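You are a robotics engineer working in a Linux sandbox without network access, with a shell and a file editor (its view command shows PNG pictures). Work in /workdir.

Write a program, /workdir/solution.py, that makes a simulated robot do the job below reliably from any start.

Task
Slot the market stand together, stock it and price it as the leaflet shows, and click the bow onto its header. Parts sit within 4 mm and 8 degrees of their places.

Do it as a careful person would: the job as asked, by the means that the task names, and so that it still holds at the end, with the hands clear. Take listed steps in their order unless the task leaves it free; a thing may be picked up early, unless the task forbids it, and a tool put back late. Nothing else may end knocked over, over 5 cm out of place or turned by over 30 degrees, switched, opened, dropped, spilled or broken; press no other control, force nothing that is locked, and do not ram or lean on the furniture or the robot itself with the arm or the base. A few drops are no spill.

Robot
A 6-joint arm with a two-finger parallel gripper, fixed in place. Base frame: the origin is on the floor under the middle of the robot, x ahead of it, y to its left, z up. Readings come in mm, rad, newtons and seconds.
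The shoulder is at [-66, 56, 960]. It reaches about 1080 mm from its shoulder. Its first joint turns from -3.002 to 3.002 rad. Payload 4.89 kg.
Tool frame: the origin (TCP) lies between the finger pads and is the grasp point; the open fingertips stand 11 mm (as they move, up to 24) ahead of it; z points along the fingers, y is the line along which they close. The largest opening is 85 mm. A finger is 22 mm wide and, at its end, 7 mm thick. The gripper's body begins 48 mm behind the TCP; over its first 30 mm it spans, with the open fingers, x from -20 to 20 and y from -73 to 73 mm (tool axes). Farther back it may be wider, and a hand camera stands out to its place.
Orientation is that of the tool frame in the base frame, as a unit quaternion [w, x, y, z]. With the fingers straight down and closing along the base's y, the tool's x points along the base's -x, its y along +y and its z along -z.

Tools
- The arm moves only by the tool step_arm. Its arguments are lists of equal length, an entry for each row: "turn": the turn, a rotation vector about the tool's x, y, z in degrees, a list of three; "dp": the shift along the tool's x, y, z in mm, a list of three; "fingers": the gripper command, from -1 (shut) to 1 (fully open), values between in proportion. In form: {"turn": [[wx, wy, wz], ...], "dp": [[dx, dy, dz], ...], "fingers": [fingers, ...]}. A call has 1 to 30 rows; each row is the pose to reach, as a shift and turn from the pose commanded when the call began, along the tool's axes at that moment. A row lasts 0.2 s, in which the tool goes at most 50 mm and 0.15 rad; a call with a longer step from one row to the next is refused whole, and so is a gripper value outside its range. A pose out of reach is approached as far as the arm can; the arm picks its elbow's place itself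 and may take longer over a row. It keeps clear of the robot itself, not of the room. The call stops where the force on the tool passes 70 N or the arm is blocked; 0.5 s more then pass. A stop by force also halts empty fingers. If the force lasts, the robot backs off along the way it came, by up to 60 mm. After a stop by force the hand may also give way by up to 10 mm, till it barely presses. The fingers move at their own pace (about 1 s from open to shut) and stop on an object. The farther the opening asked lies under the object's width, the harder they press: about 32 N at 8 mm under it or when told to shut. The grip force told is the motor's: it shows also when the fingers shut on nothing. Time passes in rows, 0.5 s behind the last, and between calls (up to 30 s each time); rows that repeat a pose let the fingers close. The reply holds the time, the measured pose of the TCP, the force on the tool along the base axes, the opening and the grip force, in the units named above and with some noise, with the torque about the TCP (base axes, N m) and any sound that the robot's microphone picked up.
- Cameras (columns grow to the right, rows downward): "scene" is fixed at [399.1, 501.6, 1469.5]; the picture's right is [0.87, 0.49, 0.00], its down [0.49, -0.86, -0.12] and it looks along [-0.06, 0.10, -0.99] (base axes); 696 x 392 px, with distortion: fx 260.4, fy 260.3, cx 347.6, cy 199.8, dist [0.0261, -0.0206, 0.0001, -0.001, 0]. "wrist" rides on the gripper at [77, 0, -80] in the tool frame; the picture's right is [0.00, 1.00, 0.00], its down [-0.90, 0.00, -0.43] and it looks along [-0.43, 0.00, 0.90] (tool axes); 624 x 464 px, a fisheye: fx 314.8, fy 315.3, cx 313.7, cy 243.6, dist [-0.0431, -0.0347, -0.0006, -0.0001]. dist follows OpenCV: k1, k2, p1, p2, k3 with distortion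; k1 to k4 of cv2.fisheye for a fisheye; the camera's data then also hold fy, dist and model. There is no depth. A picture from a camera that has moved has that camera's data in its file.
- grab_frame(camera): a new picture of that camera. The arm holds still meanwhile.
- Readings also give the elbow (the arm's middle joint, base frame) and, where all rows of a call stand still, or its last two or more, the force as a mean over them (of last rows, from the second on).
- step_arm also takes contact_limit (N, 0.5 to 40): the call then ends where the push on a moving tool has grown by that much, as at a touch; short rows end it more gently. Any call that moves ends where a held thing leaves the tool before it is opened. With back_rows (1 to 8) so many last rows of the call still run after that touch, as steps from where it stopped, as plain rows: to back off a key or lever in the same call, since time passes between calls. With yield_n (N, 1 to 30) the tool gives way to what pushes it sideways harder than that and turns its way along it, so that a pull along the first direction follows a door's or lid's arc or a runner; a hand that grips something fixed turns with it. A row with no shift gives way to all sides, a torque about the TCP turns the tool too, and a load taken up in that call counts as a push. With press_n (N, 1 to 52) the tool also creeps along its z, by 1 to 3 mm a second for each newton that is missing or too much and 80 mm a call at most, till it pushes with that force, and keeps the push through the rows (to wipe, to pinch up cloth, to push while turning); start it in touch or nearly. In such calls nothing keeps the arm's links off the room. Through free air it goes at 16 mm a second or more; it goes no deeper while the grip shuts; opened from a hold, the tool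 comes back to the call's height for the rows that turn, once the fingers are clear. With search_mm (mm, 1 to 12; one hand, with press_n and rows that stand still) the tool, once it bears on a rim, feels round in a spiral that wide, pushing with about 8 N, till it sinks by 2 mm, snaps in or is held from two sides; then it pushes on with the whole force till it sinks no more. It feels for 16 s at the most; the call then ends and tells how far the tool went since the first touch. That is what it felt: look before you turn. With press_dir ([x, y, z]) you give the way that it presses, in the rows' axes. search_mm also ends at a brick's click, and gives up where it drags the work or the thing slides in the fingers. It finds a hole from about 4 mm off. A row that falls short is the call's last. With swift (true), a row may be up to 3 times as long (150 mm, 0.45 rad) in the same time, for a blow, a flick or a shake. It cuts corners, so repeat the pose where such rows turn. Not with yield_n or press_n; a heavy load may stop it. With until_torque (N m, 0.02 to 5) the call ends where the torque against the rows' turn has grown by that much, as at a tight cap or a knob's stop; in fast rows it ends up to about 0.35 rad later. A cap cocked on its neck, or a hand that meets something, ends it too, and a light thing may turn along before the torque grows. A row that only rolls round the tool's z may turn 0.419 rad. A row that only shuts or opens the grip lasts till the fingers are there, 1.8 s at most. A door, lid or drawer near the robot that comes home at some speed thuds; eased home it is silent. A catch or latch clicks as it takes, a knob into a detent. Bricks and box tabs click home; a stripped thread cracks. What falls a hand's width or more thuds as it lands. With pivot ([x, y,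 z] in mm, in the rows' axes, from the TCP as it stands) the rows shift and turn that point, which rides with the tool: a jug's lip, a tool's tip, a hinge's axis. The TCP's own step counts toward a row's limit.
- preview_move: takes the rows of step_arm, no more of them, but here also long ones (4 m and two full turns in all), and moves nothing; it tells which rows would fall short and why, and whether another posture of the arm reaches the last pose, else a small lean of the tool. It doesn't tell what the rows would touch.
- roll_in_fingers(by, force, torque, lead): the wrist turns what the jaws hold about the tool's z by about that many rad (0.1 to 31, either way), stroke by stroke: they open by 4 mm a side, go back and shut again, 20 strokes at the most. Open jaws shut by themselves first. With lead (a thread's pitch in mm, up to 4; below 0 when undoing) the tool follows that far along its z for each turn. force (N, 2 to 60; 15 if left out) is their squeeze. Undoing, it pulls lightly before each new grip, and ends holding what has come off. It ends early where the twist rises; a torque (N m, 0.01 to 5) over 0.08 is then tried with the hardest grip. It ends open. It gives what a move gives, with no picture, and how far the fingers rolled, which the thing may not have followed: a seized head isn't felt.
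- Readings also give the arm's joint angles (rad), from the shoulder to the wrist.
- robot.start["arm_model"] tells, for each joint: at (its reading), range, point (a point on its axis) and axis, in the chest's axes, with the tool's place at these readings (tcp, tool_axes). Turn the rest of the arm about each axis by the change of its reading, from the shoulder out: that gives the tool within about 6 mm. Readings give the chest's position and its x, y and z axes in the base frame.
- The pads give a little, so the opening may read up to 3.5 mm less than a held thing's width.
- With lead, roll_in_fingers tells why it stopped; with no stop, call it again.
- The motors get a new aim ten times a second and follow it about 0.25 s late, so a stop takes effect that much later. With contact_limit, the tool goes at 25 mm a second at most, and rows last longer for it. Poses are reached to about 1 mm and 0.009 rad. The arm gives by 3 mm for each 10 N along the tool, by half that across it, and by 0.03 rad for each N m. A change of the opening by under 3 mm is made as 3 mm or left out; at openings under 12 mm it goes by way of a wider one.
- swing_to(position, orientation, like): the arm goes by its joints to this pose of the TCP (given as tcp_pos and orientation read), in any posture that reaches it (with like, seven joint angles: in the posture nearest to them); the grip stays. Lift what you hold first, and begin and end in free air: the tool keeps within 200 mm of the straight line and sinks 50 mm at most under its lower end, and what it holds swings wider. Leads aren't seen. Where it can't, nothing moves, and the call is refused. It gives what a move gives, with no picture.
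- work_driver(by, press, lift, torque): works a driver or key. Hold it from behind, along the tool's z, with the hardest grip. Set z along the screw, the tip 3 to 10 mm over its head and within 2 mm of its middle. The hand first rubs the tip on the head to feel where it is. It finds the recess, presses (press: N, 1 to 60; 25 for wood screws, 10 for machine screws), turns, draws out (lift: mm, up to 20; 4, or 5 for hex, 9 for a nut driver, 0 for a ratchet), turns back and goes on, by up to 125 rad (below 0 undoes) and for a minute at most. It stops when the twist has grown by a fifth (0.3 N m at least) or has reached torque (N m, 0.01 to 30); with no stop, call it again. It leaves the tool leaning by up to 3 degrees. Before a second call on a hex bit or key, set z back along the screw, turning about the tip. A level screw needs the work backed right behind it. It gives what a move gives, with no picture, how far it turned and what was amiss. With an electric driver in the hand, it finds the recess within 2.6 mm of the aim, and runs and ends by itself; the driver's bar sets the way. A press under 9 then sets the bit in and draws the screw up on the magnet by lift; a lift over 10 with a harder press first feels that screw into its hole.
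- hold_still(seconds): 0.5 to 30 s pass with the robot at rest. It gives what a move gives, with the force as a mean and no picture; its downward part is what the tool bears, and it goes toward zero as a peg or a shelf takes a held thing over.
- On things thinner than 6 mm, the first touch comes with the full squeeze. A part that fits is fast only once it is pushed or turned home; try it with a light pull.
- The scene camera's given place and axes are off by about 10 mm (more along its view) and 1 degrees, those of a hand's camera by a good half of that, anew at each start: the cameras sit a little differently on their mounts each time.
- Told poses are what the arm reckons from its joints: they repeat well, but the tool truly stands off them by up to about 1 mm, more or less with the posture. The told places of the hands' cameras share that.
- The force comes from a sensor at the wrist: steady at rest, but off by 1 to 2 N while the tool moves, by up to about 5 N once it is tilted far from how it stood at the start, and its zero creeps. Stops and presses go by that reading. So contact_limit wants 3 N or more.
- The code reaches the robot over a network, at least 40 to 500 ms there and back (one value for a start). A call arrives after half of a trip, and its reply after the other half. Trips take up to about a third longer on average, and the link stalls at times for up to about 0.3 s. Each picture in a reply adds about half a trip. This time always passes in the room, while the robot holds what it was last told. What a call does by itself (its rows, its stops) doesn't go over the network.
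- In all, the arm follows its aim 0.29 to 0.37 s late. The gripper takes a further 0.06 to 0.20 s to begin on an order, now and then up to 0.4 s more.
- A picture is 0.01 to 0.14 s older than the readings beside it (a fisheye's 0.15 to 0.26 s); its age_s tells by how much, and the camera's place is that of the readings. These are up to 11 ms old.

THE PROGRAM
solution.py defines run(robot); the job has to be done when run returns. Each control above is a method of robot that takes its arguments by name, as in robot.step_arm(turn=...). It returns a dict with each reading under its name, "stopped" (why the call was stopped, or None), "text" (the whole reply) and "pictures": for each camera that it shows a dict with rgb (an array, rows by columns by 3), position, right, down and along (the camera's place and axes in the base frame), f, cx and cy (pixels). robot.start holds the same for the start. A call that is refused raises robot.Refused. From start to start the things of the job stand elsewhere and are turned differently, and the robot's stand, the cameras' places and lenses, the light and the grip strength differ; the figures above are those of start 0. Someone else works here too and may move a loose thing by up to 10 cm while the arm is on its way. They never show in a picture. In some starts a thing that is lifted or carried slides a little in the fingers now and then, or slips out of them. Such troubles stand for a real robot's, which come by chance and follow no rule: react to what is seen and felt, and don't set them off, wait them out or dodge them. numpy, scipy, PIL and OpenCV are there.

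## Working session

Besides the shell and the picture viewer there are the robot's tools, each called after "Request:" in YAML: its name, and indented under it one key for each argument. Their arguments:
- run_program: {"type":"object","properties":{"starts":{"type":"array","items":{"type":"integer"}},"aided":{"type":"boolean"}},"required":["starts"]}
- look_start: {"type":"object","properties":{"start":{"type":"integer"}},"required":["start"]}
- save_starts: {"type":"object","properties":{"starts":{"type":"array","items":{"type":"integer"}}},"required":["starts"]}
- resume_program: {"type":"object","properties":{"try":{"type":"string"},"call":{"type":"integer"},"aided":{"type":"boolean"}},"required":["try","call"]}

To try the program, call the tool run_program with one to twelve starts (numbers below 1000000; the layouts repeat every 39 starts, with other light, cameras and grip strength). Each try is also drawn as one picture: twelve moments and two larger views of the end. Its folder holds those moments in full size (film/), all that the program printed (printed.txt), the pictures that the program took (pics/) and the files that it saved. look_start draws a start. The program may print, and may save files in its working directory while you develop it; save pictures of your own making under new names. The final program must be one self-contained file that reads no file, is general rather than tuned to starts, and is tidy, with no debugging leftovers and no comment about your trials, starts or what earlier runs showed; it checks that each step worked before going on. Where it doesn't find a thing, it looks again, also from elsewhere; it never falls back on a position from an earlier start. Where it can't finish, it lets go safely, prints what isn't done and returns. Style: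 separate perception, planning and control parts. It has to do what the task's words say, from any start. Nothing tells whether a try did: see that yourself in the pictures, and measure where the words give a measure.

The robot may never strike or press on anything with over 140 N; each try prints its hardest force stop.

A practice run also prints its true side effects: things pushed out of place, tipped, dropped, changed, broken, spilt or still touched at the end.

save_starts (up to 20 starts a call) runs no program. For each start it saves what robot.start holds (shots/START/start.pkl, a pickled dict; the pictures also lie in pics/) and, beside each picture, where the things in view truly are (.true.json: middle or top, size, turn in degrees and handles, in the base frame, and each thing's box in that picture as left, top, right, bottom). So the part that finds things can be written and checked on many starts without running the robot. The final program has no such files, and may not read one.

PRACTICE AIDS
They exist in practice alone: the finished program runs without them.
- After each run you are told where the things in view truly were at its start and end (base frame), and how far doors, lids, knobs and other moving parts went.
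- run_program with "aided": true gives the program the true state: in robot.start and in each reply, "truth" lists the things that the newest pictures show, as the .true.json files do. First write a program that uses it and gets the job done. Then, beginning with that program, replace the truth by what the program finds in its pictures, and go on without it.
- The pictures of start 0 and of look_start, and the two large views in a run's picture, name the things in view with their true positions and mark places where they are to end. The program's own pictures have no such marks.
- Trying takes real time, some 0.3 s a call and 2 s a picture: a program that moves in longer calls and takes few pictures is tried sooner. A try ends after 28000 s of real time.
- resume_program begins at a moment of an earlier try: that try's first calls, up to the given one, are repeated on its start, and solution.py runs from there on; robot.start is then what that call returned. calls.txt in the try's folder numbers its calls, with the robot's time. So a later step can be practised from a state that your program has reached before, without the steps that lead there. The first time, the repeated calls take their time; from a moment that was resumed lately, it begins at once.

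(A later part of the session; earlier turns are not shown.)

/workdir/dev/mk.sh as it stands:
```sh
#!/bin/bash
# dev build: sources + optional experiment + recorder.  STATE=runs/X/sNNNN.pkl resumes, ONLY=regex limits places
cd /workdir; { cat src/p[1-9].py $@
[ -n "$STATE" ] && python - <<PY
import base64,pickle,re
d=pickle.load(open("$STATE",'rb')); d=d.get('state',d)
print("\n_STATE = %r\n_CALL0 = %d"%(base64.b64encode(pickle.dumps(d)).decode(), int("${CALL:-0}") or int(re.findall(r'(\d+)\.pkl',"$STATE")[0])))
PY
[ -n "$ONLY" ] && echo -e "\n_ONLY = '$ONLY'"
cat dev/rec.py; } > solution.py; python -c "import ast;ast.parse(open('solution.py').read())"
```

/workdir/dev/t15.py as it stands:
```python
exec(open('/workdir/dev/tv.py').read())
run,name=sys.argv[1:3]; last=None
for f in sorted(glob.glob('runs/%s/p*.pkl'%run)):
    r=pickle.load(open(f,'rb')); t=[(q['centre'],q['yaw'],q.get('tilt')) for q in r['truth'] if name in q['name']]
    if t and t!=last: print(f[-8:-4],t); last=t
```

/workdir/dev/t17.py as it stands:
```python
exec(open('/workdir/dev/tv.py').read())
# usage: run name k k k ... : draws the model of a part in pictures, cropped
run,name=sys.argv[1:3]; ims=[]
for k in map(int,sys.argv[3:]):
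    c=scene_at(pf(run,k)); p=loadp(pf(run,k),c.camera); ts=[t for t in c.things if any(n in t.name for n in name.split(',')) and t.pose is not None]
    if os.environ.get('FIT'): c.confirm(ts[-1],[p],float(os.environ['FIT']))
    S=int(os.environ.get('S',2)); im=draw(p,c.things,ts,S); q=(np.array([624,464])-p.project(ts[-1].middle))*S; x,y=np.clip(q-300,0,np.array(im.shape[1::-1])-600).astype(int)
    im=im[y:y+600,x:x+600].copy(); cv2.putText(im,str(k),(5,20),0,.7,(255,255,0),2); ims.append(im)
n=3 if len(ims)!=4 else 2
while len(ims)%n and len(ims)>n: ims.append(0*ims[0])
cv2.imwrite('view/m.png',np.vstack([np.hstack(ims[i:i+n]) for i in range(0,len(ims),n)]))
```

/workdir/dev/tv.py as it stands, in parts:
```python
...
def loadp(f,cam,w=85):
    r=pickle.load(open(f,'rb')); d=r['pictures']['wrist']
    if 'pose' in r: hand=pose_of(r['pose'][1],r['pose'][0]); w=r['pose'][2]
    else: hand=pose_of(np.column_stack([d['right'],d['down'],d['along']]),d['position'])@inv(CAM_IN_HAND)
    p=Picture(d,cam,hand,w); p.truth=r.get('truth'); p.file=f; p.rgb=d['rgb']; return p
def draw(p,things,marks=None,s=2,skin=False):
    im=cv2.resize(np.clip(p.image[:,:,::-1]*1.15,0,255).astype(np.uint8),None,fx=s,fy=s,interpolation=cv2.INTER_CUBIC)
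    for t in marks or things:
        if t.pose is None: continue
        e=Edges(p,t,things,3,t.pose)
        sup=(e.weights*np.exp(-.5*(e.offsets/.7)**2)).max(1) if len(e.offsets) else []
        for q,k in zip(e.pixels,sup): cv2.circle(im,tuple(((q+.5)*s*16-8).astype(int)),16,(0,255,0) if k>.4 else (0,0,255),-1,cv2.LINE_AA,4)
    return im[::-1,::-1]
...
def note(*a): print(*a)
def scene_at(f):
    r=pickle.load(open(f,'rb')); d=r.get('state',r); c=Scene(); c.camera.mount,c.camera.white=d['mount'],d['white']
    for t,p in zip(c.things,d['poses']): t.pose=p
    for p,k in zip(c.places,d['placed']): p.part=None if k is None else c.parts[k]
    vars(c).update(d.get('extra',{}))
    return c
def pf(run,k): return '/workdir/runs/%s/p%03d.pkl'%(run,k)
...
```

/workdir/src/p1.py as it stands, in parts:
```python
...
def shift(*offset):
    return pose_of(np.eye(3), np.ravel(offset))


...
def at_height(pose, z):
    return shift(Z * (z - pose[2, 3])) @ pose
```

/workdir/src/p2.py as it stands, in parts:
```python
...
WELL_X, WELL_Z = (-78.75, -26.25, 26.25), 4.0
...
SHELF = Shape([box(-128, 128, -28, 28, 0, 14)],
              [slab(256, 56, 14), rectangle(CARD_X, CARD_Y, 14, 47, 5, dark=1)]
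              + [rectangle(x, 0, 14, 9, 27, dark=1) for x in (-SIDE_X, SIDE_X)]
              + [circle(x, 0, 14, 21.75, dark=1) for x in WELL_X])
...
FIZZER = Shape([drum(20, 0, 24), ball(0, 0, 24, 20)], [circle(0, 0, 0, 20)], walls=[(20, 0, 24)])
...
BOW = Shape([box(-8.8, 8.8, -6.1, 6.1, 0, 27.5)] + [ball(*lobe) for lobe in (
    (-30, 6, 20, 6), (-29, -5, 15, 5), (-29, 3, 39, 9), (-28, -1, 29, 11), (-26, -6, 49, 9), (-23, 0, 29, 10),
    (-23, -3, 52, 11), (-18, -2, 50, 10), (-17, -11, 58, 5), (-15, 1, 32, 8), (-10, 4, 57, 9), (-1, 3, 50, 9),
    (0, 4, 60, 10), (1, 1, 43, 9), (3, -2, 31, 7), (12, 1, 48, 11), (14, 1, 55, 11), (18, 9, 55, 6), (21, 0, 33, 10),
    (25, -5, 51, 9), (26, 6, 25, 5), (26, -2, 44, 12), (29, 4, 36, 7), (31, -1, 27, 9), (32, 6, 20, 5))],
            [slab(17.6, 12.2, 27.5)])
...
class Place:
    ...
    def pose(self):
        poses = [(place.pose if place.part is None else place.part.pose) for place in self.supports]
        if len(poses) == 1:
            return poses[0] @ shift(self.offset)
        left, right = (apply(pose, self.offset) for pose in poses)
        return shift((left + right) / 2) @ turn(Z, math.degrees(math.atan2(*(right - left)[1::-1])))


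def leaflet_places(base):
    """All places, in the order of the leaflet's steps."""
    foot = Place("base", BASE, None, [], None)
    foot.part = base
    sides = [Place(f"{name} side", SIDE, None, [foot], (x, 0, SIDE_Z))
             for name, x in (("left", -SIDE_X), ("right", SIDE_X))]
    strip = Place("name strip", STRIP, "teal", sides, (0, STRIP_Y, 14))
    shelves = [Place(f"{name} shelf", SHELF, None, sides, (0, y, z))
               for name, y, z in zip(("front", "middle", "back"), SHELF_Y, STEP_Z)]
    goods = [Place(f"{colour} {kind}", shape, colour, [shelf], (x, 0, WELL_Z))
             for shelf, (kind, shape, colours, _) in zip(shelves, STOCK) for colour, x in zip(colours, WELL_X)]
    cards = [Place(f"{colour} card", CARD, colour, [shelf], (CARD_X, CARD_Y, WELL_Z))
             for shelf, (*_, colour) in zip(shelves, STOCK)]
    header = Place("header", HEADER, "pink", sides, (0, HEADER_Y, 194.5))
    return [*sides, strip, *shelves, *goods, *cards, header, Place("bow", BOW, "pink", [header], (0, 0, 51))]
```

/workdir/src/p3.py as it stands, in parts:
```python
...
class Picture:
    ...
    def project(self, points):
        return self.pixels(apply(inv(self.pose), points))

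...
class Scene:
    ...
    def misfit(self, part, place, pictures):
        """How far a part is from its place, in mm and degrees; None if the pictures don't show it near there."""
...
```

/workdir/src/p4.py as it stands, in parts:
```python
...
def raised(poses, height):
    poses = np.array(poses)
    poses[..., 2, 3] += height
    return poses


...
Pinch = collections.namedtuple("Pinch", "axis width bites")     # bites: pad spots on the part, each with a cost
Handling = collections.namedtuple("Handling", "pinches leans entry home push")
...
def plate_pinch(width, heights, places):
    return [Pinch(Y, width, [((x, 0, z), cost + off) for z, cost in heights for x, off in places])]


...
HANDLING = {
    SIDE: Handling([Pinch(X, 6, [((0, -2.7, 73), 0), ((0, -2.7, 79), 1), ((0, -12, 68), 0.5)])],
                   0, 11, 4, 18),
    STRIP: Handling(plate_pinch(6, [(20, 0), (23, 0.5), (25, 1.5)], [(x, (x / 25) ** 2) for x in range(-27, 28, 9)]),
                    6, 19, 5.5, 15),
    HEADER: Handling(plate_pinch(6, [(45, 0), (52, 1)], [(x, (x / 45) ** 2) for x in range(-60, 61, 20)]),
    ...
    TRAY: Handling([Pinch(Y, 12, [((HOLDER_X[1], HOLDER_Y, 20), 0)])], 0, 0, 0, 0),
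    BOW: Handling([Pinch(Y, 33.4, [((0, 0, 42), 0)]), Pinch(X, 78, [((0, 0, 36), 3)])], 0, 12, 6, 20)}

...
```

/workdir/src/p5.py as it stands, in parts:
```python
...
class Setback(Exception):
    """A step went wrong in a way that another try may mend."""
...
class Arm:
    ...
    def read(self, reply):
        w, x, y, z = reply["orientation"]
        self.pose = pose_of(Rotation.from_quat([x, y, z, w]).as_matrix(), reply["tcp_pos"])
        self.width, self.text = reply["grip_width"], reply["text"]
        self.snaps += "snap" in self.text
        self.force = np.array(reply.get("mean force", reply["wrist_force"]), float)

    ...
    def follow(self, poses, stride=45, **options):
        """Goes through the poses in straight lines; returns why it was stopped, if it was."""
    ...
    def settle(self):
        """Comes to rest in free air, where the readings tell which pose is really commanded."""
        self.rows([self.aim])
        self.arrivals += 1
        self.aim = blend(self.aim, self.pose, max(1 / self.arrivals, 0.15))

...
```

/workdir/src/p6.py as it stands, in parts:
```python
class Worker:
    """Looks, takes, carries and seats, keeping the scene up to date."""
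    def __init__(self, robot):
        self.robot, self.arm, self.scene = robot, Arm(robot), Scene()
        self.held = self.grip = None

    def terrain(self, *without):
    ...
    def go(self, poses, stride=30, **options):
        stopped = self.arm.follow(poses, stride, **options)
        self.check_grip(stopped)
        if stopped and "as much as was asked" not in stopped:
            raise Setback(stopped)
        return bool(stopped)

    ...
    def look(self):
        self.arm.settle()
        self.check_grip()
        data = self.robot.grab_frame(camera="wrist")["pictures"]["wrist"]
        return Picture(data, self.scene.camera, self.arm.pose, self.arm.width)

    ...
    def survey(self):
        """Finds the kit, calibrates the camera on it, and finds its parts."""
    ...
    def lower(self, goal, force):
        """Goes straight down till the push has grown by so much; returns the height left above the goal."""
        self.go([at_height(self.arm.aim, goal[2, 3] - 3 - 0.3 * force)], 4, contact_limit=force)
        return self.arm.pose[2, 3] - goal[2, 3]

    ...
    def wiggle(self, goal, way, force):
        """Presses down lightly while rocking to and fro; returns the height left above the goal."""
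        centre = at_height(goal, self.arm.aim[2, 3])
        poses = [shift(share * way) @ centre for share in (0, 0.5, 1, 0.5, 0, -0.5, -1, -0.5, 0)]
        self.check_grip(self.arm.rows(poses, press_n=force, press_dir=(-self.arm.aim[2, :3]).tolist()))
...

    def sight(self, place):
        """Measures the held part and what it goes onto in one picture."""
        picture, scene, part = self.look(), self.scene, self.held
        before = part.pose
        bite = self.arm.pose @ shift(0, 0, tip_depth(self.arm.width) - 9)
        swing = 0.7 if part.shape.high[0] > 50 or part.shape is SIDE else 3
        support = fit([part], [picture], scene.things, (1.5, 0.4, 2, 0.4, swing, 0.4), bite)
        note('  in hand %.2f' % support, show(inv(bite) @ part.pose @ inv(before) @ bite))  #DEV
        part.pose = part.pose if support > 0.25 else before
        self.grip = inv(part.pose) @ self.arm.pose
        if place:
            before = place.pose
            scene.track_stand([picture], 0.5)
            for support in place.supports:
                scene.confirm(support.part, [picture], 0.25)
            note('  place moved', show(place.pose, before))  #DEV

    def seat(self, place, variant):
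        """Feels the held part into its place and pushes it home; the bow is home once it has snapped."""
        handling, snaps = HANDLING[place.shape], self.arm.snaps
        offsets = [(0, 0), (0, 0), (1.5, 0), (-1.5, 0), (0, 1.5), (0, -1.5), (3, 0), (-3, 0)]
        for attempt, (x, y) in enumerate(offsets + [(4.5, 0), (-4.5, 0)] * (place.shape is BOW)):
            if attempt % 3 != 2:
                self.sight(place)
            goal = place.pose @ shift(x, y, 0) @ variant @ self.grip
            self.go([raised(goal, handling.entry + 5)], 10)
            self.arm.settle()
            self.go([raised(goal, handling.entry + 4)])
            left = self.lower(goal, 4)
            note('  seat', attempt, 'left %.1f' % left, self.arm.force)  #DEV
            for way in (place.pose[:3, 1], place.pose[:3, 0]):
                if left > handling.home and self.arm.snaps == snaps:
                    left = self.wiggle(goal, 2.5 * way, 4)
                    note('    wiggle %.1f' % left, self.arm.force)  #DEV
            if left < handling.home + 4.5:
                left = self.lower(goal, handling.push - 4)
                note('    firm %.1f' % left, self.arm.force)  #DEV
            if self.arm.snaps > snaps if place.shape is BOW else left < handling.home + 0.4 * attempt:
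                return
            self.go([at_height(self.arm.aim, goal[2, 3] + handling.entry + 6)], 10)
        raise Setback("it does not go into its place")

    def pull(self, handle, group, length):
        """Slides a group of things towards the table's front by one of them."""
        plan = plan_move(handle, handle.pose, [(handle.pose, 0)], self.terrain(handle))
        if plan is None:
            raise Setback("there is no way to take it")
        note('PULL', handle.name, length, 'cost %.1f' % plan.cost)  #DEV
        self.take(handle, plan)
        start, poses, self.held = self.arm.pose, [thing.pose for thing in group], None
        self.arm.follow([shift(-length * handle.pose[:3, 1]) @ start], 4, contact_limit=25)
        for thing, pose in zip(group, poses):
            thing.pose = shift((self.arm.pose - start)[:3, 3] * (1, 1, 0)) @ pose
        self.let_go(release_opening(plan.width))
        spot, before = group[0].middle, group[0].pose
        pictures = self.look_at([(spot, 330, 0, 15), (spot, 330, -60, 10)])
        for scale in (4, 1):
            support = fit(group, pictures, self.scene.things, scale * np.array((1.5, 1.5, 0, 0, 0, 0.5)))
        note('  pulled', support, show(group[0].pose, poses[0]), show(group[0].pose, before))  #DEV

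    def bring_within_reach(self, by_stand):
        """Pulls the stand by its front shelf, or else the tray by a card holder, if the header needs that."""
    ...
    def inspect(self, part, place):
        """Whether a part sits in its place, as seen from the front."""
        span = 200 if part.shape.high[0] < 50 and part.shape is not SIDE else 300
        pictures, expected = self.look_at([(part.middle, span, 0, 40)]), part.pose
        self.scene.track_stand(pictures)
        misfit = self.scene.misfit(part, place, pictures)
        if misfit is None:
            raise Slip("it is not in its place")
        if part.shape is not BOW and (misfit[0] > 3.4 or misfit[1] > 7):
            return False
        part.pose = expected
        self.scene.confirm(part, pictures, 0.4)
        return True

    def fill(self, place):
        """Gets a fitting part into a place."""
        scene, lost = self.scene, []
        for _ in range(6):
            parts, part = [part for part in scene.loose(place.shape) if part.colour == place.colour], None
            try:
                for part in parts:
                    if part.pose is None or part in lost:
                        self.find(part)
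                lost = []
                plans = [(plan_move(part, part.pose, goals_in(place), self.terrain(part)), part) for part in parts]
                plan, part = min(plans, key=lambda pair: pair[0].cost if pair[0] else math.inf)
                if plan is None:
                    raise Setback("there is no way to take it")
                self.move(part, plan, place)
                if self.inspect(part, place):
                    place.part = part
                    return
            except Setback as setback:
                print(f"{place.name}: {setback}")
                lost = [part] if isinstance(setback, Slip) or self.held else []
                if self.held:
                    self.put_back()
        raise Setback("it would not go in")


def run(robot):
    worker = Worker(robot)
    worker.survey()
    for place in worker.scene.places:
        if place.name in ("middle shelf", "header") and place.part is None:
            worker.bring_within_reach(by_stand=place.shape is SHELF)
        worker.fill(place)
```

```bash
cd /workdir && awk '$1>=571' runs/029_start1068/steps.txt | cut -c1-210 | sed 's/  */ /g' | head -50; python dev/t15.py 029_start1068 bow | tail -8;  python dev/t15.py 029_start1068 header | tail -8
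```

```text
572 861.1 rows 1 [ 2.4 -0.1 2. ] [-0. -3.4 -0. ] -1.0 -> [525.2, 712.3, 1082.9] [0.5, 0.6, 1.3] [-0.14, -0.02, 0.08] 33.2 23.2 
573 862.0 rows 1 [0. 0. 0.] [0. 0. 0.] -1.0 -> [525.1, 712.3, 1083.0] [0.9, 0.7, 1.1] [-0.14, 0.04, 0.11] 33.2 24.6 
574 863.0 rows 1 [ 0.6 -0. 0.8] [ 0. -0. -0.] -1.0 -> [523.9, 713.1, 1081.6] [0.7, 0.7, 1.0] [-0.13, 0.01, 0.1] 33.2 24.1 
575 864.6 rows 6 [12.6 0. 15.8] [0. 0. 0.] -1.0 {'contact_limit': 4} -> [523.9, 712.9, 1071.6] [0.3, 0.2, 1.2] [-0.15, -0.03, 0.11] 33.2 23.6 stopped in row 5: the force on the tool changed by
576 866.1 rows 4 [ 8.2 -0. 10.4] [0. 0. 0.] -1.0 {'contact_limit': 16} -> [523.9, 711.5, 1066.6] [-1.4, -1.2, 16.4] [-0.19, 0.22, 0.32] 33.2 24.3 
577 867.5 rows 3 [-16. 0.1 -20.2] [0. 0. 0.] -1.0 -> [523.8, 712.0, 1083.9] [-0.6, 0.6, 0.1] [-0.29, -0.01, 0.2] 33.2 24.1 
578 868.4 rows 1 [-0. 0. 0.] [0. 0. 0.] -1.0 -> [523.8, 712.2, 1084.4] [0.1, 0.8, 1.6] [-0.19, -0.09, 0.05] 33.2 23.7 
580 869.8 rows 1 [ 1.2 -1.3 0.5] [-0. -0.6 -0.1] -1.0 -> [526.2, 713.2, 1083.3] [0.2, 1.0, 1.1] [-0.18, -0.06, 0.09] 33.2 24.2 
581 870.8 rows 1 [-0. 0. 0.] [0. 0. 0.] -1.0 -> [526.1, 713.3, 1083.3] [0.3, 0.8, 0.9] [-0.14, -0.03, 0.09] 33.2 23.8 
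582 871.7 rows 1 [0.6 0.5 0.9] [ 0.1 0.1 -0.1] -1.0 -> [524.9, 713.1, 1082.2] [0.6, 1.1, 1.8] [-0.23, -0.05, 0.12] 33.2 23.3 
583 873.5 rows 6 [12.7 0. 15.7] [0. 0. 0.] -1.0 {'contact_limit': 4} -> [524.7, 712.3, 1070.2] [0.0, 0.2, 1.2] [-0.18, -0.02, 0.16] 33.2 24.0 stopped in row 6: the force on the tool changed by
584 874.9 rows 3 [ 7.4 -0.1 9.1] [0. 0. 0.] -1.0 {'contact_limit': 16} -> [524.6, 711.7, 1066.7] [-2.1, -1.3, 15.6] [-0.27, 0.15, 0.27] 33.2 23.7 
585 876.2 rows 3 [-16.3 0.1 -20. ] [0. 0. 0.] -1.0 -> [524.5, 712.2, 1084.7] [-1.6, -1.1, -0.5] [-0.38, 0.1, 0.27] 33.2 24.0 
586 877.2 rows 1 [ 1.8 -0.6 -0.2] [ 0.4 0. -0. ] -1.0 -> [525.8, 711.8, 1083.6] [-1.2, -0.9, 0.7] [-0.27, 0.11, 0.36] 33.2 23.8 
587 878.1 rows 1 [0. 0. 0.] [0. 0. 0.] -1.0 -> [525.8, 712.0, 1083.5] [-1.5, -1.0, 0.6] [-0.26, 0.05, 0.32] 33.2 24.0 
588 879.2 rows 1 [ 1.2 -0.1 0.6] [ 0.3 -0. 0.3] -1.0 -> [526.2, 711.0, 1081.8] [-1.7, -0.9, 0.3] [-0.29, 0.08, 0.37] 33.2 23.5 
589 881.2 rows 6 [12.7 0. 15.7] [0. 0. 0.] -1.0 {'contact_limit': 4} -> [526.1, 710.5, 1067.0] [-1.4, -0.4, 2.8] [-0.42, 0.09, 0.29] 33.2 24.0 stopped in row 6: the force on the tool changed by
590 882.6 rows 3 [5.4 0. 6.7] [0. 0. 0.] -1.0 {'contact_limit': 16} -> [526.5, 710.8, 1066.4] [-2.7, -1.6, 17.8] [-0.31, 0.21, 0.4] 33.2 24.0 
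591 884.0 rows 3 [-16.2 -0.1 -20.1] [0. 0. 0.] -1.0 -> [526.4, 711.5, 1081.8] [-2.0, -1.0, -0.4] [-0.41, 0.08, 0.27] 33.2 23.8 
592 884.9 rows 1 [0. 0. 0.] [0. 0. 0.] -1.0 -> [526.5, 711.5, 1082.3] [-1.6, -0.8, 0.5] [-0.42, 0.11, 0.27] 33.2 24.1 
594 886.3 rows 1 [-2.4 -1.6 1.5] [-0.6 -0.6 0. ] -1.0 -> [526.5, 714.6, 1085.0] [0.1, 1.2, 1.8] [-0.23, -0.1, 0.08] 33.2 23.4 
595 887.2 rows 1 [ 0. -0. 0.] [0. 0. 0.] -1.0 -> [526.6, 714.8, 1084.5] [0.3, 0.9, 1.0] [-0.16, -0.04, 0.08] 33.2 24.4 
596 888.2 rows 1 [1. 0.4 1.7] [-0.3 0. -0.1] -1.0 -> [525.7, 714.7, 1082.3] [0.6, 1.0, 1.5] [-0.19, -0.03, 0.11] 33.2 23.9 
597 890.0 rows 6 [12.8 -0.1 15.6] [0. 0. 0.] -1.0 {'contact_limit': 4} -> [525.5, 714.1, 1068.2] [0.0, 0.4, 1.9] [-0.17, -0.04, 0.14] 33.2 24.2 stopped in row 6: the force on the tool changed by
598 891.9 rows 3 [ 6.6 -0. 7.9] [0. 0. 0.] -1.0 {'contact_limit': 16} -> [525.7, 714.3, 1066.6] [-1.3, -1.3, 3.5] [-0.22, 0.06, 0.18] 33.2 24.1 stopped in row 3: the force on the tool changed by
599 893.0 rows 2 [-11. 0.1 -13.1] [0. 0. 0.] -1.0 -> [525.2, 714.7, 1082.5] [-0.7, -0.1, -0.1] [-0.23, 0.04, 0.23] 33.2 24.1 
600 894.0 rows 1 [0. 0. 0.] [0. 0. 0.] -1.0 -> [525.2, 714.6, 1082.9] [-0.9, -0.2, 0.0] [-0.2, 0.04, 0.2] 33.2 23.8 
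602 895.3 rows 1 [ 1. -2.6 -0.8] [-0.3 -0.4 0.4] -1.0 -> [526.9, 715.3, 1082.7] [-1.9, -0.9, 0.4] [-0.32, 0.07, 0.37] 33.2 24.2 
603 896.3 rows 1 [0. 0. 0.] [0. 0. 0.] -1.0 -> [526.9, 715.3, 1082.7] [-1.8, -0.8, 0.5] [-0.32, 0.08, 0.37] 33.2 23.5 
604 897.3 rows 1 [ 0.8 -0.5 0.5] [ 0.2 -0.1 -0.1] -1.0 -> [527.3, 715.3, 1082.0] [-2.5, -1.5, 0.3] [-0.34, 0.08, 0.42] 33.2 23.5 
605 898.5 rows 6 [13. -0.2 15.5] [0. 0. 0.] -1.0 {'contact_limit': 4} -> [527.2, 715.4, 1078.5] [-2.0, -2.3, -2.4] [-0.31, 0.13, 0.31] 33.2 23.8 stopped in row 3: the force on the tool changed by
606 901.1 rows 9 [ 0.3 -0.7 -0.3] [ 0.6 0.1 -0.4] -1.0 {'press_n': 4} -> [528.1, 715.6, 1077.0] [-3.5, -3.0, 1.6] [-0.36, 0.16, 0.33] 33.2 24.0 
607 903.6 rows 9 [-0.1 0.1 0. ] [-0.1 -0.1 0.2] -1.0 {'press_n': 4} -> [528.2, 715.9, 1075.5] [-2.6, -2.4, 2.3] [-0.34, 0.2, 0.45] 33.2 23.4 
608 905.4 rows 5 [11.2 -0.1 13.3] [0. 0. 0.] -1.0 {'contact_limit': 16} -> [528.6, 715.5, 1066.2] [-3.5, -2.7, 17.9] [-0.4, 0.23, 0.32] 33.2 23.3 
609 906.7 rows 3 [-16.6 0.2 -19.8] [0. 0. 0.] -1.0 -> [528.6, 715.8, 1081.7] [-2.1, -2.3, -2.1] [-0.36, 0.11, 0.33] 33.2 24.3 
610 907.7 rows 1 [0.7 3.4 0.7] [ 0. -0. 0.4] -1.0 -> [527.4, 713.6, 1082.4] [0.5, 0.8, 0.9] [-0.25, -0.01, 0.19] 33.2 23.8 
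611 908.6 rows 1 [ 0. -0. -0.] [0. 0. 0.] -1.0 -> [527.5, 713.6, 1082.1] [0.7, 0.3, 0.7] [-0.18, -0.03, 0.12] 33.2 24.2 
612 909.6 rows 1 [-0.7 1.3 0.8] [-0.7 -0. -0.6] -1.0 -> [525.7, 713.1, 1082.2] [0.4, 0.9, 1.1] [-0.15, -0.03, 0.08] 33.2 23.6 
613 911.6 rows 6 [13. -0.2 15.5] [0. 0. 0.] -1.0 {'contact_limit': 4} -> [525.9, 713.8, 1068.0] [0.4, 0.7, 2.4] [-0.16, -0.11, 0.06] 33.2 24.3 stopped in row 6: the force on the tool changed by
614 912.9 rows 3 [ 6.3 -0.1 7.6] [0. 0. 0.] -1.0 {'contact_limit': 16} -> [526.2, 713.6, 1066.4] [-0.1, 0.1, 16.5] [-0.24, -0.04, 0.1] 33.2 23.7 
615 915.1 rows 1 [0. 0. 0.] [0. 0. 0.] -0.05 -> [526.5, 713.4, 1066.5] [0.1, 0.7, 1.0] [-0.14, -0.05, 0.08] 40.9 0.1 
616 916.2 rows 1 [0. 0. 0.] [-0. 0. -0.] -0.05 -> [526.5, 713.4, 1066.5] [0.4, 1.1, 0.9] [-0.17, -0.01, 0.12] 40.9 0.0 
617 919.7 rows 14 [-69.5 25. -74.3] [43.9 12.5 69. ] 1.0 -> [505.1, 700.3, 1159.4] [-0.1, 0.3, 0.2] [-0.05, 0.01, -0.05] 85.0 0.1 
618 920.7 rows 1 [-0. 0. 0.] [0. 0. 0.] 1.0 -> [505.1, 700.3, 1159.3] [0.3, 0.6, 0.6] [-0.1, 0.07, -0.05] 85.0 0.0 
p022 [([804.0, 564.0, 799.0], -45.0, 0)]
p078 [([804.0, 563.0, 799.0], -45.0, 0)]
p090 [([519.0, 719.0, 1037.0], -45.0, 1)]
p091 [([519.0, 719.0, 992.0], -45.0, 0)]
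p095 [([520.0, 719.0, 992.0], -45.0, 0)]
p096 [([523.0, 718.0, 1008.0], -45.0, 1)]
p097 [([522.0, 719.0, 1009.0], -45.0, 2)]
p098 [([520.0, 720.0, 992.0], -45.0, 0)]
```

```bash
cd /workdir && python - <<'EOF'
import re
def sub(f,a,b,n=1):
    s=open(f).read(); assert s.count(a)>=1,(f,a); open(f,'w').write(s.replace(a,b) if n==0 else s.replace(a,b,n))
sub('src/p4.py','plate_pinch(6, [(20, 0), (23, 0.5), (25, 1.5)]','plate_pinch(6, [(23, 0), (25, 1)]')
sub('src/p4.py','BOW: Handling([Pinch(Y, 33.4, [((0, 0, 42), 0)]), Pinch(X, 78, [((0, 0, 36), 3)])], 0, 12, 6, 20)}',
    'BOW: Handling([Pinch(X, 50.4, [((0, 0, 38), 0)]), Pinch(Y, 33.4, [((0, 0, 42), 4)])], 0, 12, 6, 20)}')
sub('src/p2.py','''[shelf], (x, 0, WELL_Z))
             for shelf, (kind''','''[shelf], (x, 0, WELL_Z + 1.2 * (shape is FIZZER)))
             for shelf, (kind''')
s=open('src/p6.py').read()
a=s.index('    def seat(self'); b=s.index('    def pull(self')
s=s[:a]+'''    def seat(self, place, variant):
        """Feels the held part into its place and pushes it home."""
        handling, snaps = HANDLING[place.shape], self.arm.snaps
        for attempt, (x, y) in enumerate([(0, 0), (0, 0), (0, 1.5), (0, -1.5), (1.5, 0), (-1.5, 0), (0, 3), (0, -3)]):
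            if attempt % 3 != 2:
                self.sight(place)
            goal = place.pose @ shift(x, y, 0) @ variant @ self.grip
            self.go([raised(goal, handling.entry + 5)], 10)
            self.arm.settle()
            self.go([raised(goal, handling.entry + 4)])
            left = self.lower(goal, 4)
            note('  seat', attempt, 'left %.1f' % left, self.arm.force)  #DEV
            for way in (place.pose[:3, 1], place.pose[:3, 0]):
                if left > handling.home and self.arm.snaps == snaps:
                    left = self.wiggle(goal, 2.5 * way, 4)
                    note('    wiggle %.1f' % left, self.arm.force)  #DEV
            if left < handling.home + 4.5:
                left = self.lower(goal, handling.push - 4)
                note('    firm %.1f' % left, self.arm.force)  #DEV
            if left < handling.home + 0.4 * attempt or self.arm.snaps > snaps:
                return
            self.go([at_height(self.arm.aim, goal[2, 3] + handling.entry + 6)], 10)
        raise Setback("it does not go into its place")

    def click(self, place, snaps):
        """Pushes the bow, which straddles the header, at spots along it till it snaps on."""
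        middle = self.arm.pose
        for x, force in itertools.product((0, 1.5, -1.5, 3, -3, 4.5, -4.5), (26,)):
            if self.arm.snaps == snaps:
                goal = shift(x * place.pose[:3, 0]) @ middle
                self.go([at_height(self.arm.aim, middle[2, 3] + 2.5), raised(goal, 2.5)], 4)
                left = self.lower(goal, force)
                note('    firm %.1f' % left, self.arm.force, 'click', x)  #DEV

'''+s[b:]
s=s.replace('''        if place:
            self.seat(place, variant)
        else:''','''        if place:
            snaps = self.arm.snaps
            self.seat(place, variant)
            if part.shape is BOW:
                self.click(place, snaps)
                self.clicked = self.arm.snaps > snaps
        else:''')
s=s.replace('''        if part.shape is not BOW and (misfit[0] > 3.4 or misfit[1] > 7):''','''        if not self.clicked if part.shape is BOW else misfit[0] > 3.4 or misfit[1] > 7:''')
s=s.replace("self.held = self.grip = None","self.held = self.grip = None\n        self.clicked = False")
a=s.index('def run(robot)')
s=s[:a]+'''def run(robot):
    worker = Worker(robot)
    worker.survey()
    for place in worker.scene.places:
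        try:
            if any(support.part is None for support in place.supports):
                raise Setback("what it rests on is missing")
            if place.name in ("middle shelf", "header") and place.part is None:
                worker.bring_within_reach(by_stand=place.shape is SHELF)
            worker.fill(place)
        except Setback as setback:
            print(f"Not done: {place.name}, as {setback}.")
            note('SET not done', place.name, setback)  #DEV
'''
s=s.replace('''                print(f"{place.name}: {setback}")''','''                print(f"{place.name}: {setback}")
                note('SET', place.name, setback)  #DEV''')
open('src/p6.py','w').write(s)
EOF
STATE=runs/029_start1056/s0567.pkl dev/mk.sh
```

```text
(no output)
```

Request:
resume_program:
  try: "029_start1056"
  call: 567
  aided: true

```text
start 1056: the program ran to its end; ended at 1240 s after 161 calls; force stops 0; side effects: none; picture: runs/030_start1056/film.png
truly, at the start (base frame, mm): plywood stand base middle [444.0, 542.0, 769.0], turned -40.0 degrees; stepped side middle [559.0, 401.0, 884.0], turned -44.0 degrees; stepped side middle [585.0, 376.0, 884.0], turned -44.0 degrees; pink header board middle [770.0, 434.0, 799.0], turned -44.0 degrees; teal name strip middle [750.0, 413.0, 781.0], turned -44.0 degrees; white stand shelf middle [158.0, 708.0, 783.0], turned -49.0 degrees; pink bath fizzer middle [636.0, 265.0, 790.0], turned -44.0 degrees; blue bath fizzer middle [680.0, 221.0, 790.0], turned -44.0 degrees; yellow bath fizzer middle [591.0, 308.0, 790.0], turned -44.0 degrees; yellow price card middle [590.0, 232.0, 792.0], turned -44.0 degrees; white stand shelf middle [188.0, 789.0, 783.0], turned -48.0 degrees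; green votive candle middle [726.0, 269.0, 793.0], turned -44.0 degrees; orange votive candle middle [637.0, 355.0, 793.0], turned -44.0 degrees; purple votive candle middle [682.0, 312.0, 793.0], turned -44.0 degrees; green price card middle [630.0, 192.0, 792.0], turned -44.0 degrees; white stand shelf middle [250.0, 846.0, 783.0], turned -48.0 degrees
truly, at the end (base frame, mm): plywood stand base middle [444.0, 542.0, 769.0], turned -40.0 degrees; stepped side middle [358.0, 613.0, 883.0], turned -40.0 degrees; stepped side middle [530.0, 470.0, 883.0], turned -40.0 degrees; pink header board middle [511.0, 622.0, 992.0], turned -40.0 degrees; teal name strip middle [378.0, 462.0, 794.0], turned -39.0 degrees; white stand shelf middle [404.0, 493.0, 815.0], turned -40.0 degrees; pink bath fizzer middle [344.0, 542.0, 835.0], turned 21.0 degrees; blue bath fizzer middle [384.0, 509.0, 835.0], turned 21.0 degrees; yellow bath fizzer middle [424.0, 476.0, 835.0], turned 21.0 degrees; yellow price card middle [457.0, 434.0, 836.0], turned -40.0 degrees; white stand shelf middle [444.0, 541.0, 850.0], turned -40.0 degrees; green votive candle middle [384.0, 590.0, 872.0], turned -40.0 degrees; orange votive candle middle [424.0, 557.0, 872.0], turned -39.0 degrees; purple votive candle middle [463.0, 525.0, 872.0], turned -38.0 degrees; green price card middle [499.0, 485.0, 871.0], turned -39.0 degrees; white stand shelf middle [482.0, 589.0, 885.0], turned -39.0 degrees
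bow: the fingers met something
bow: the fingers met something
bow: it is not where it was seen
bow: the fingers met something
bow: the fingers met something
bow: the fingers met something
Not done: bow, as it would not go in.
calls 728 pics 36 cpu 31 time 1239.4
```

```bash
cd /workdir && sed -n '/FILL bow/,$p' runs/030_start1056/log.txt | cut -c1-150 | grep -v ' pic ' | head -24; head -12 runs/030_start1056/steps.txt | cut -c1-200 | sed 's/  */ /g'; python dev/t17.py 030_start1056 bow 0 1 2 3
```

```text
FILL bow after call 567
MOVE bow cost 3.4 [ 0. -8. 34.] 0.0 64.4 [60. -0.  0.]
  confirm bow 0.42 0.98 [-0.4  0.1  0.5] [-0.1  1.6  0.3]
SET bow the fingers met something
  search bow 0.47 0.94 [ 162.  -128.8   21.5] [99.  -4.  -7.5]
  search bow 0.45 0.98 [ 162.5 -136.5   -8.7] [ -8.7 -74.6 151.9]
MOVE bow cost 4.6 [ 0.  1. 34.] 0.0 64.4 [20. -0.  0.]
  confirm bow 0.36 0.96 [2.7 0.5 0.4] [ 0.4 -3.6 -1.1]
SET bow the fingers met something
  search bow 0.43 0.93 [ 164.2 -129.8   20.2] [ 98.1 -15.4  -4.7]
  search bow 0.39 0.95 [ 164.6 -129.6    4.2] [ 72.4  -4.2 -14. ]
MOVE bow cost 3.1 [ 0. -8. 34.] 0.0 64.4 [60. -0.  0.]
  confirm bow 0.24 0.89 [-2.   0.1 -1.2] [-0.3 -0.4  0. ]
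SET bow it is not where it was seen
  search bow 0.42 0.94 [ 163.  -130.6    4.7] [ 78.1  -1.5 -10.1]
  search bow 0.40 0.95 [ 163.7 -130.     5.6] [ 72.   -7.1 -11. ]
MOVE bow cost 2.2 [ 0. -4. 30.] 0.0 64.4 [30. -0.  0.]
  confirm bow 0.40 0.93 [-0.9  1.2  1.2] [1.6 1.4 0.9]
SET bow the fingers met something
  search bow 0.42 0.93 [ 163.1 -131.4   23.5] [105.   -4.5  -8.3]
  search bow 0.44 0.95 [ 164.8 -130.9    4.8] [ 71.3  -8.5 -12. ]
MOVE bow cost 2.2 [ 0. -4. 30.] 0.0 64.4 [30. -0.  0.]
  confirm bow 0.37 0.94 [0.1 0.4 1.1] [ 0.5 -0.5  0.4]
SET bow the fingers met something
568 926.9 rows 1 [-0. 0. -0.] [ 0. -0. 0.] 1.0 -> [454.7, 553.8, 1181.1] [-1.7, -0.5, 1.1] [0.06, -0.17, -0.09] 85.2 0.1 
569 933.8 rows 30 [ 349.5 -443.9 238.1] [ 16.7 6.5 -164.9] 0.52 -> [663.5, 105.3, 818.2] [-2.1, -1.3, 1.7] [0.13, -0.11, -0.07] 65.2 0.0 
570 934.9 rows 1 [ 0. -0. 0.] [0. 0. 0.] 0.52 -> [663.5, 105.4, 818.2] [-2.1, -1.3, 2.0] [0.11, -0.1, -0.07] 65.2 0.0 
572 936.3 rows 1 [-1.1 1.4 1.6] [ 0.4 -0.1 -1.5] 0.52 -> [664.4, 103.9, 816.5] [-2.0, -0.6, 1.7] [0.05, -0.1, -0.1] 65.2 0.0 
573 937.9 rows 6 [-17.9 1.4 24.5] [0. 0. 0.] 0.52 {'contact_limit': 5} -> [664.2, 104.2, 805.4] [-2.0, 0.4, 2.5] [-0.09, -0.04, -0.14] 65.2 0.1 stopped in row 4: the force on the tool changed by
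574 939.2 rows 2 [ 19.6 -1.5 -26.9] [0. 0. 0.] 0.52 -> [664.0, 104.5, 839.1] [-1.4, -0.8, 1.5] [0.08, -0.05, -0.08] 65.2 0.1 
575 940.4 rows 1 [ 0. -0. 0.] [-0. -0. 0.] 0.52 -> [664.1, 104.4, 839.2] [-1.6, -0.6, 1.2] [0.08, -0.09, -0.11] 65.2 0.1 
576 945.7 rows 22 [ 95.9 -11.3 -126.9] [ 47.1 -15.2 -145.6] 1.0 -> [663.9, 108.9, 998.9] [-0.6, -0.7, -1.3] [0.09, -0.08, 0.0] 85.2 0.1 
577 946.8 rows 1 [ 0. -0. 0.] [0. 0. 0.] 1.0 -> [663.9, 108.9, 998.8] [-1.2, -0.5, -1.5] [0.07, -0.17, 0.0] 85.2 0.0 
579 948.2 rows 1 [ 0. -0. 0.] [ 0. -0. -0.] 1.0 -> [663.9, 108.9, 998.9] [-0.7, -1.1, -1.6] [0.15, -0.1, -0.01] 85.2 0.0 
580 950.9 rows 9 [-22.6 -40.5 4.1] [-9.1 9.2 49.4] 1.0 -> [692.9, 72.9, 994.3] [-0.6, -0.1, -1.0] [0.04, -0.06, 0.0] 85.2 0.1 
581 952.0 rows 1 [-0. 0. 0.] [0. 0. 0.] 1.0 -> [692.9, 72.8, 994.3] [-0.6, -0.2, -0.7] [0.05, -0.05, 0.0] 85.2 0.1 Traceback (most recent call last):
  File "/workdir/dev/t17.py", line 7, in <module>
    S=int(os.environ.get('S',2)); im=draw(p,c.things,ts,S); q=(np.array([624,464])-p.project(ts[-1].middle))*S; x,y=np.clip(q-300,0,np.array(im.shape[1::-1])-600).astype(int)
                                                                                             ~~^^^^
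IndexError: list index out of range
```

View /workdir/view/m.png

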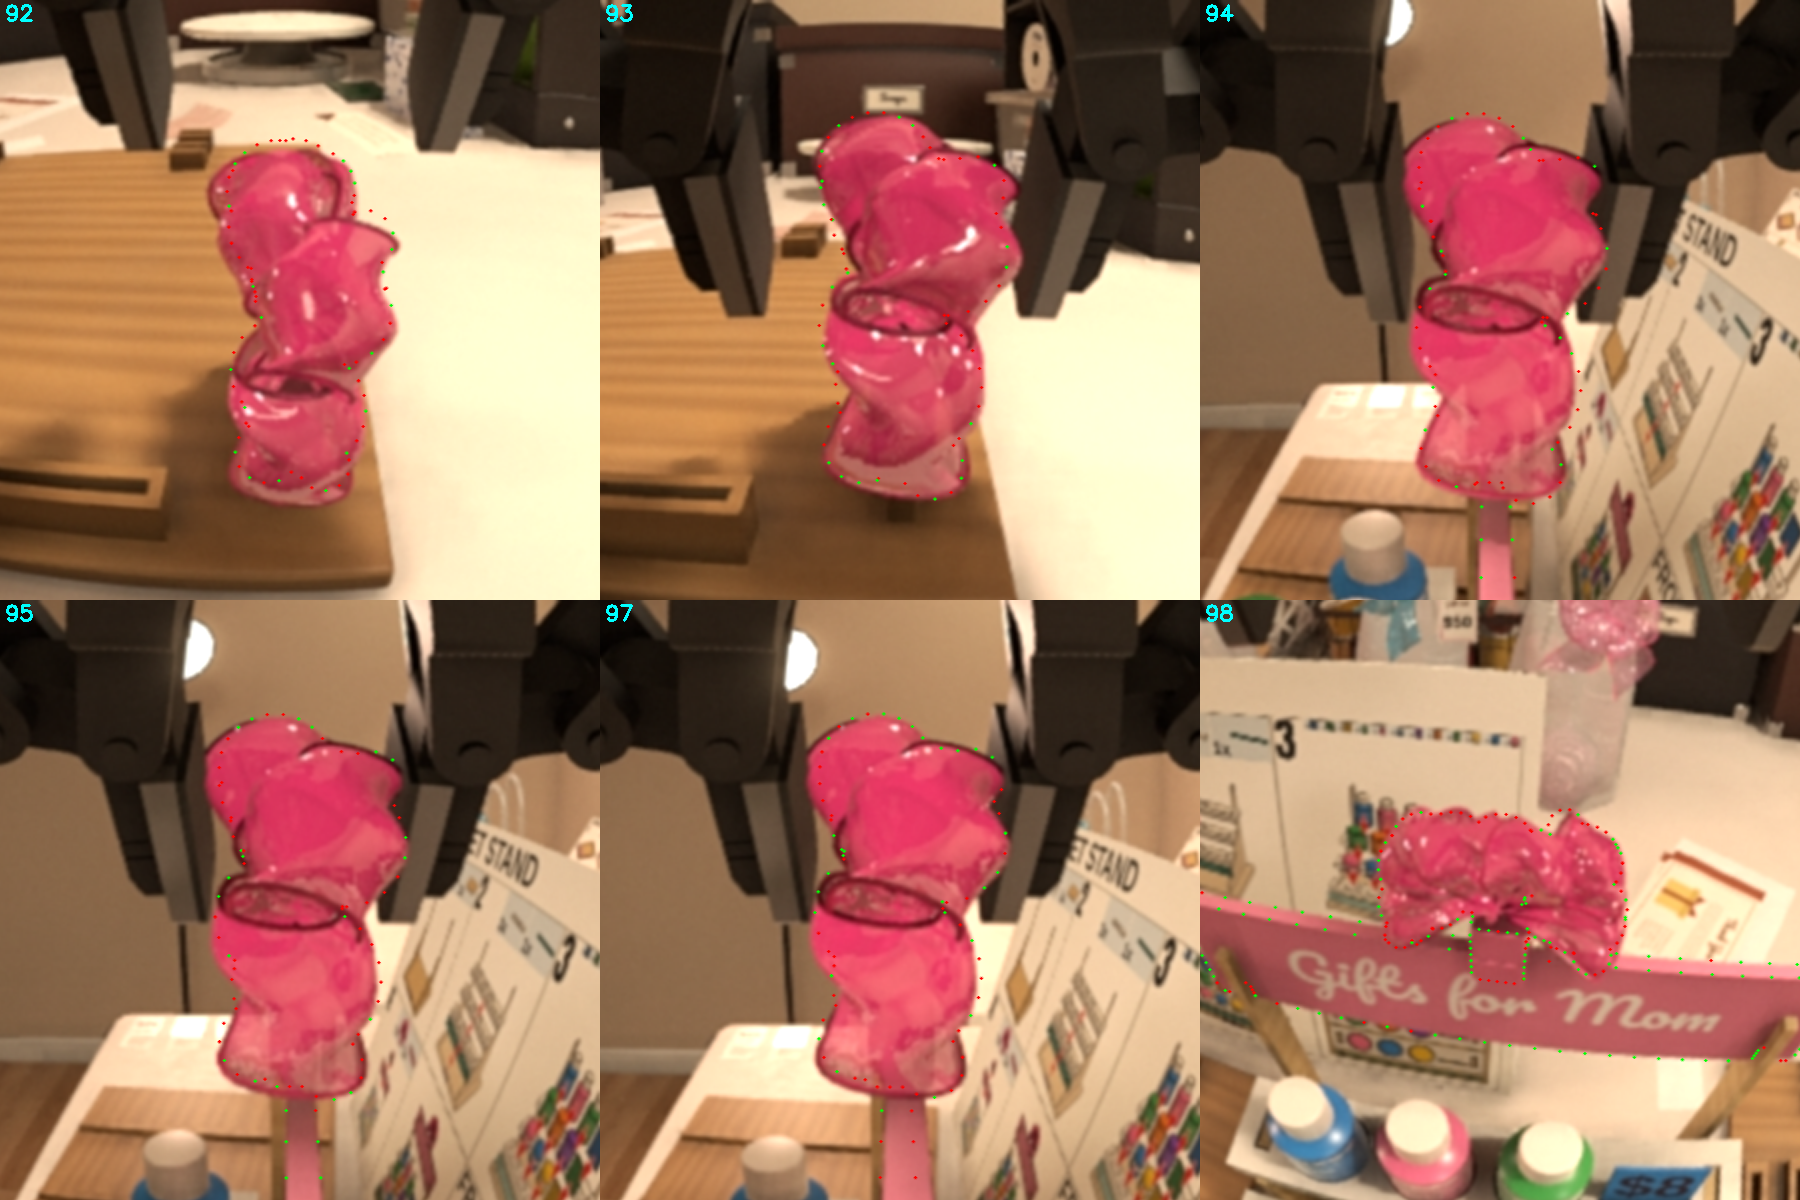

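```bash
cd /workdir && grep -n 'pic\|MOVE' runs/030_start1056/log.txt | head -24 | cut -c1-60 | tr '\n' ';'; cat > dev/t18.py <<'EOF'
exec(open('/workdir/dev/tv.py').read())
# usage: run name stateK k k k ... : draws the model of a part (pose as in state K) in pictures, cropped small
run,name=sys.argv[1:3]; ims=[]; c=scene_at(pf(run,int(sys.argv[3]))); W=int(os.environ.get('W',400))
for k in map(int,sys.argv[4:]):
    p=loadp(pf(run,k),c.camera); ts=[t for t in c.things if any(n in t.name for n in name.split(',')) and t.pose is not None]
    S=float(os.environ.get('S',1.5)); im=draw(p,c.things,ts,S); q=(np.array([624,464])-p.project(ts[-1].middle))*S; x,y=np.clip(q-W/2,0,np.array(im.shape[1::-1])-W).astype(int)
    im=im[y:y+W,x:x+W].copy(); cv2.putText(im,str(k),(5,20),0,.7,(255,255,0),2); ims.append(im)
n=3 if len(ims)!=4 else 2
while len(ims)%n and len(ims)>n: ims.append(0*ims[0])
cv2.imwrite('view/m.png',np.vstack([np.hstack(ims[i:i+n]) for i in range(0,len(ims),n)]))
EOF
python dev/t18.py 030_start1056 bow 0 0 1 4 5 6 7
```

```text
2:MOVE bow cost 3.4 [ 0. -8. 34.] 0.0 64.4 [60. -0.  0.];3:   pic 0 call 571 t 934.9;6:   pic 1 call 578 t 946.8;7:   pic 2 call 582 t 952.0;8:   pic 3 call 586 t 958.6;10:   pic 4 call 590 t 967.0;11:   pic 5 call 594 t 972.4;12:   pic 6 call 598 t 981.5;14:MOVE bow cost 4.6 [ 0.  1. 34.] 0.0 64.4 [20. -0.  0.];15:   pic 7 call 602 t 993.2;18:   pic 8 call 609 t 1005.5;19:   pic 9 call 613 t 1010.8;20:   pic 10 call 617 t 1017.5;22:   pic 11 call 621 t 1025.8;23:   pic 12 call 625 t 1031.2;24:   pic 13 call 629 t 1040.3;26:MOVE bow cost 3.1 [ 0. -8. 34.] 0.0 64.4 [60. -0.  0.];27:   pic 14 call 633 t 1052.0;30:   pic 15 call 637 t 1059.9;31:   pic 16 call 641 t 1065.2;32:   pic 17 call 645 t 1071.8;34:   pic 18 call 649 t 1080.3;35:   pic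 19 call 653 t 1085.7;36:   pic 20 call 657 t 1094.8;
```

View /workdir/view/m.png

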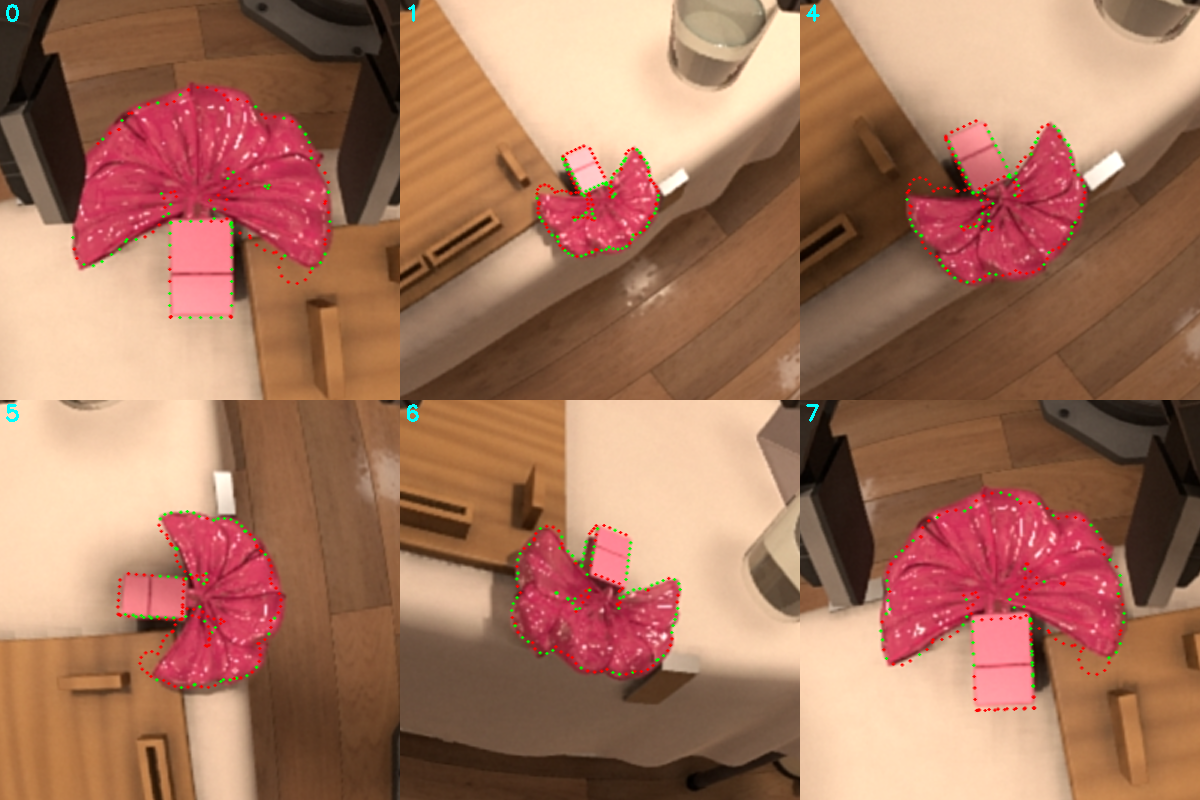

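```bash
cd /workdir && awk '$1>=572 && $1<=580' runs/029_start1056/steps.txt | cut -c1-200 | sed 's/  */ /g'; cat > dev/x1.py <<'EOF'

def run(robot):
    w = Worker(robot); w.survey(); a = w.arm; a.opening = 0
    w.look(); note(a.width)
    a.follow([raised(a.aim, 25)], 6); w.look(); note(a.width)
    a.follow([raised(a.aim, 30)], 6); w.look(); note(a.width)
EOF
STATE=runs/029_start1056/p096.pkl CALL=577 dev/mk.sh dev/x1.py
```

```text
572 936.5 rows 1 [-1.6 1.3 2.3] [ 0.9 1.4 -1.1] 1.0 -> [669.1, 108.2, 809.7] [-1.0, -0.4, 0.8] [0.07, -0.06, -0.06] 85.2 0.0 
573 938.6 rows 5 [-16.1 1.7 25.1] [0. 0. 0.] 1.0 {'contact_limit': 5} -> [669.0, 108.5, 780.1] [-1.5, -1.4, 1.1] [0.17, -0.11, -0.02] 85.2 0.1 
574 939.7 rows 1 [-0. 0. 0.] [0. 0. 0.] 1.0 -> [669.0, 108.5, 780.0] [-1.8, -1.2, 0.9] [0.16, -0.15, -0.04] 85.2 0.0 
576 942.5 rows 1 [ 0.1 -0. 0.1] [ 0.2 -1.2 0.1] -1.0 -> [668.8, 107.2, 785.5] [-4.7, -2.7, 15.6] [0.19, -0.12, -0.07] 50.4 34.3 
577 943.6 rows 1 [-0. -0. 0.] [0. 0. 0.] -1.0 -> [668.9, 107.1, 785.5] [-4.5, -2.0, 15.7] [0.16, -0.1, -0.07] 50.4 34.5 
578 946.1 rows 1 [-0. 0. 0.] [0. 0. 0.] 1.0 -> [668.9, 107.1, 785.5] [-1.7, -0.5, 1.3] [0.07, -0.12, -0.09] 85.2 0.0 
579 947.4 rows 1 [ 9.8 -1.2 -16. ] [-0. 0. -0.] 1.0 -> [669.3, 109.1, 798.5] [-1.7, -0.2, 0.8] [0.05, -0.14, -0.11] 85.2 0.1 
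580 952.7 rows 22 [ 99.3 -16.8 -170.2] [ 40.9 -15.1 -147.1] 1.0 -> [663.3, 109.8, 996.0] [-0.4, -0.4, -1.9] [0.04, -0.05, 0.0] 85.2 0.1 
```

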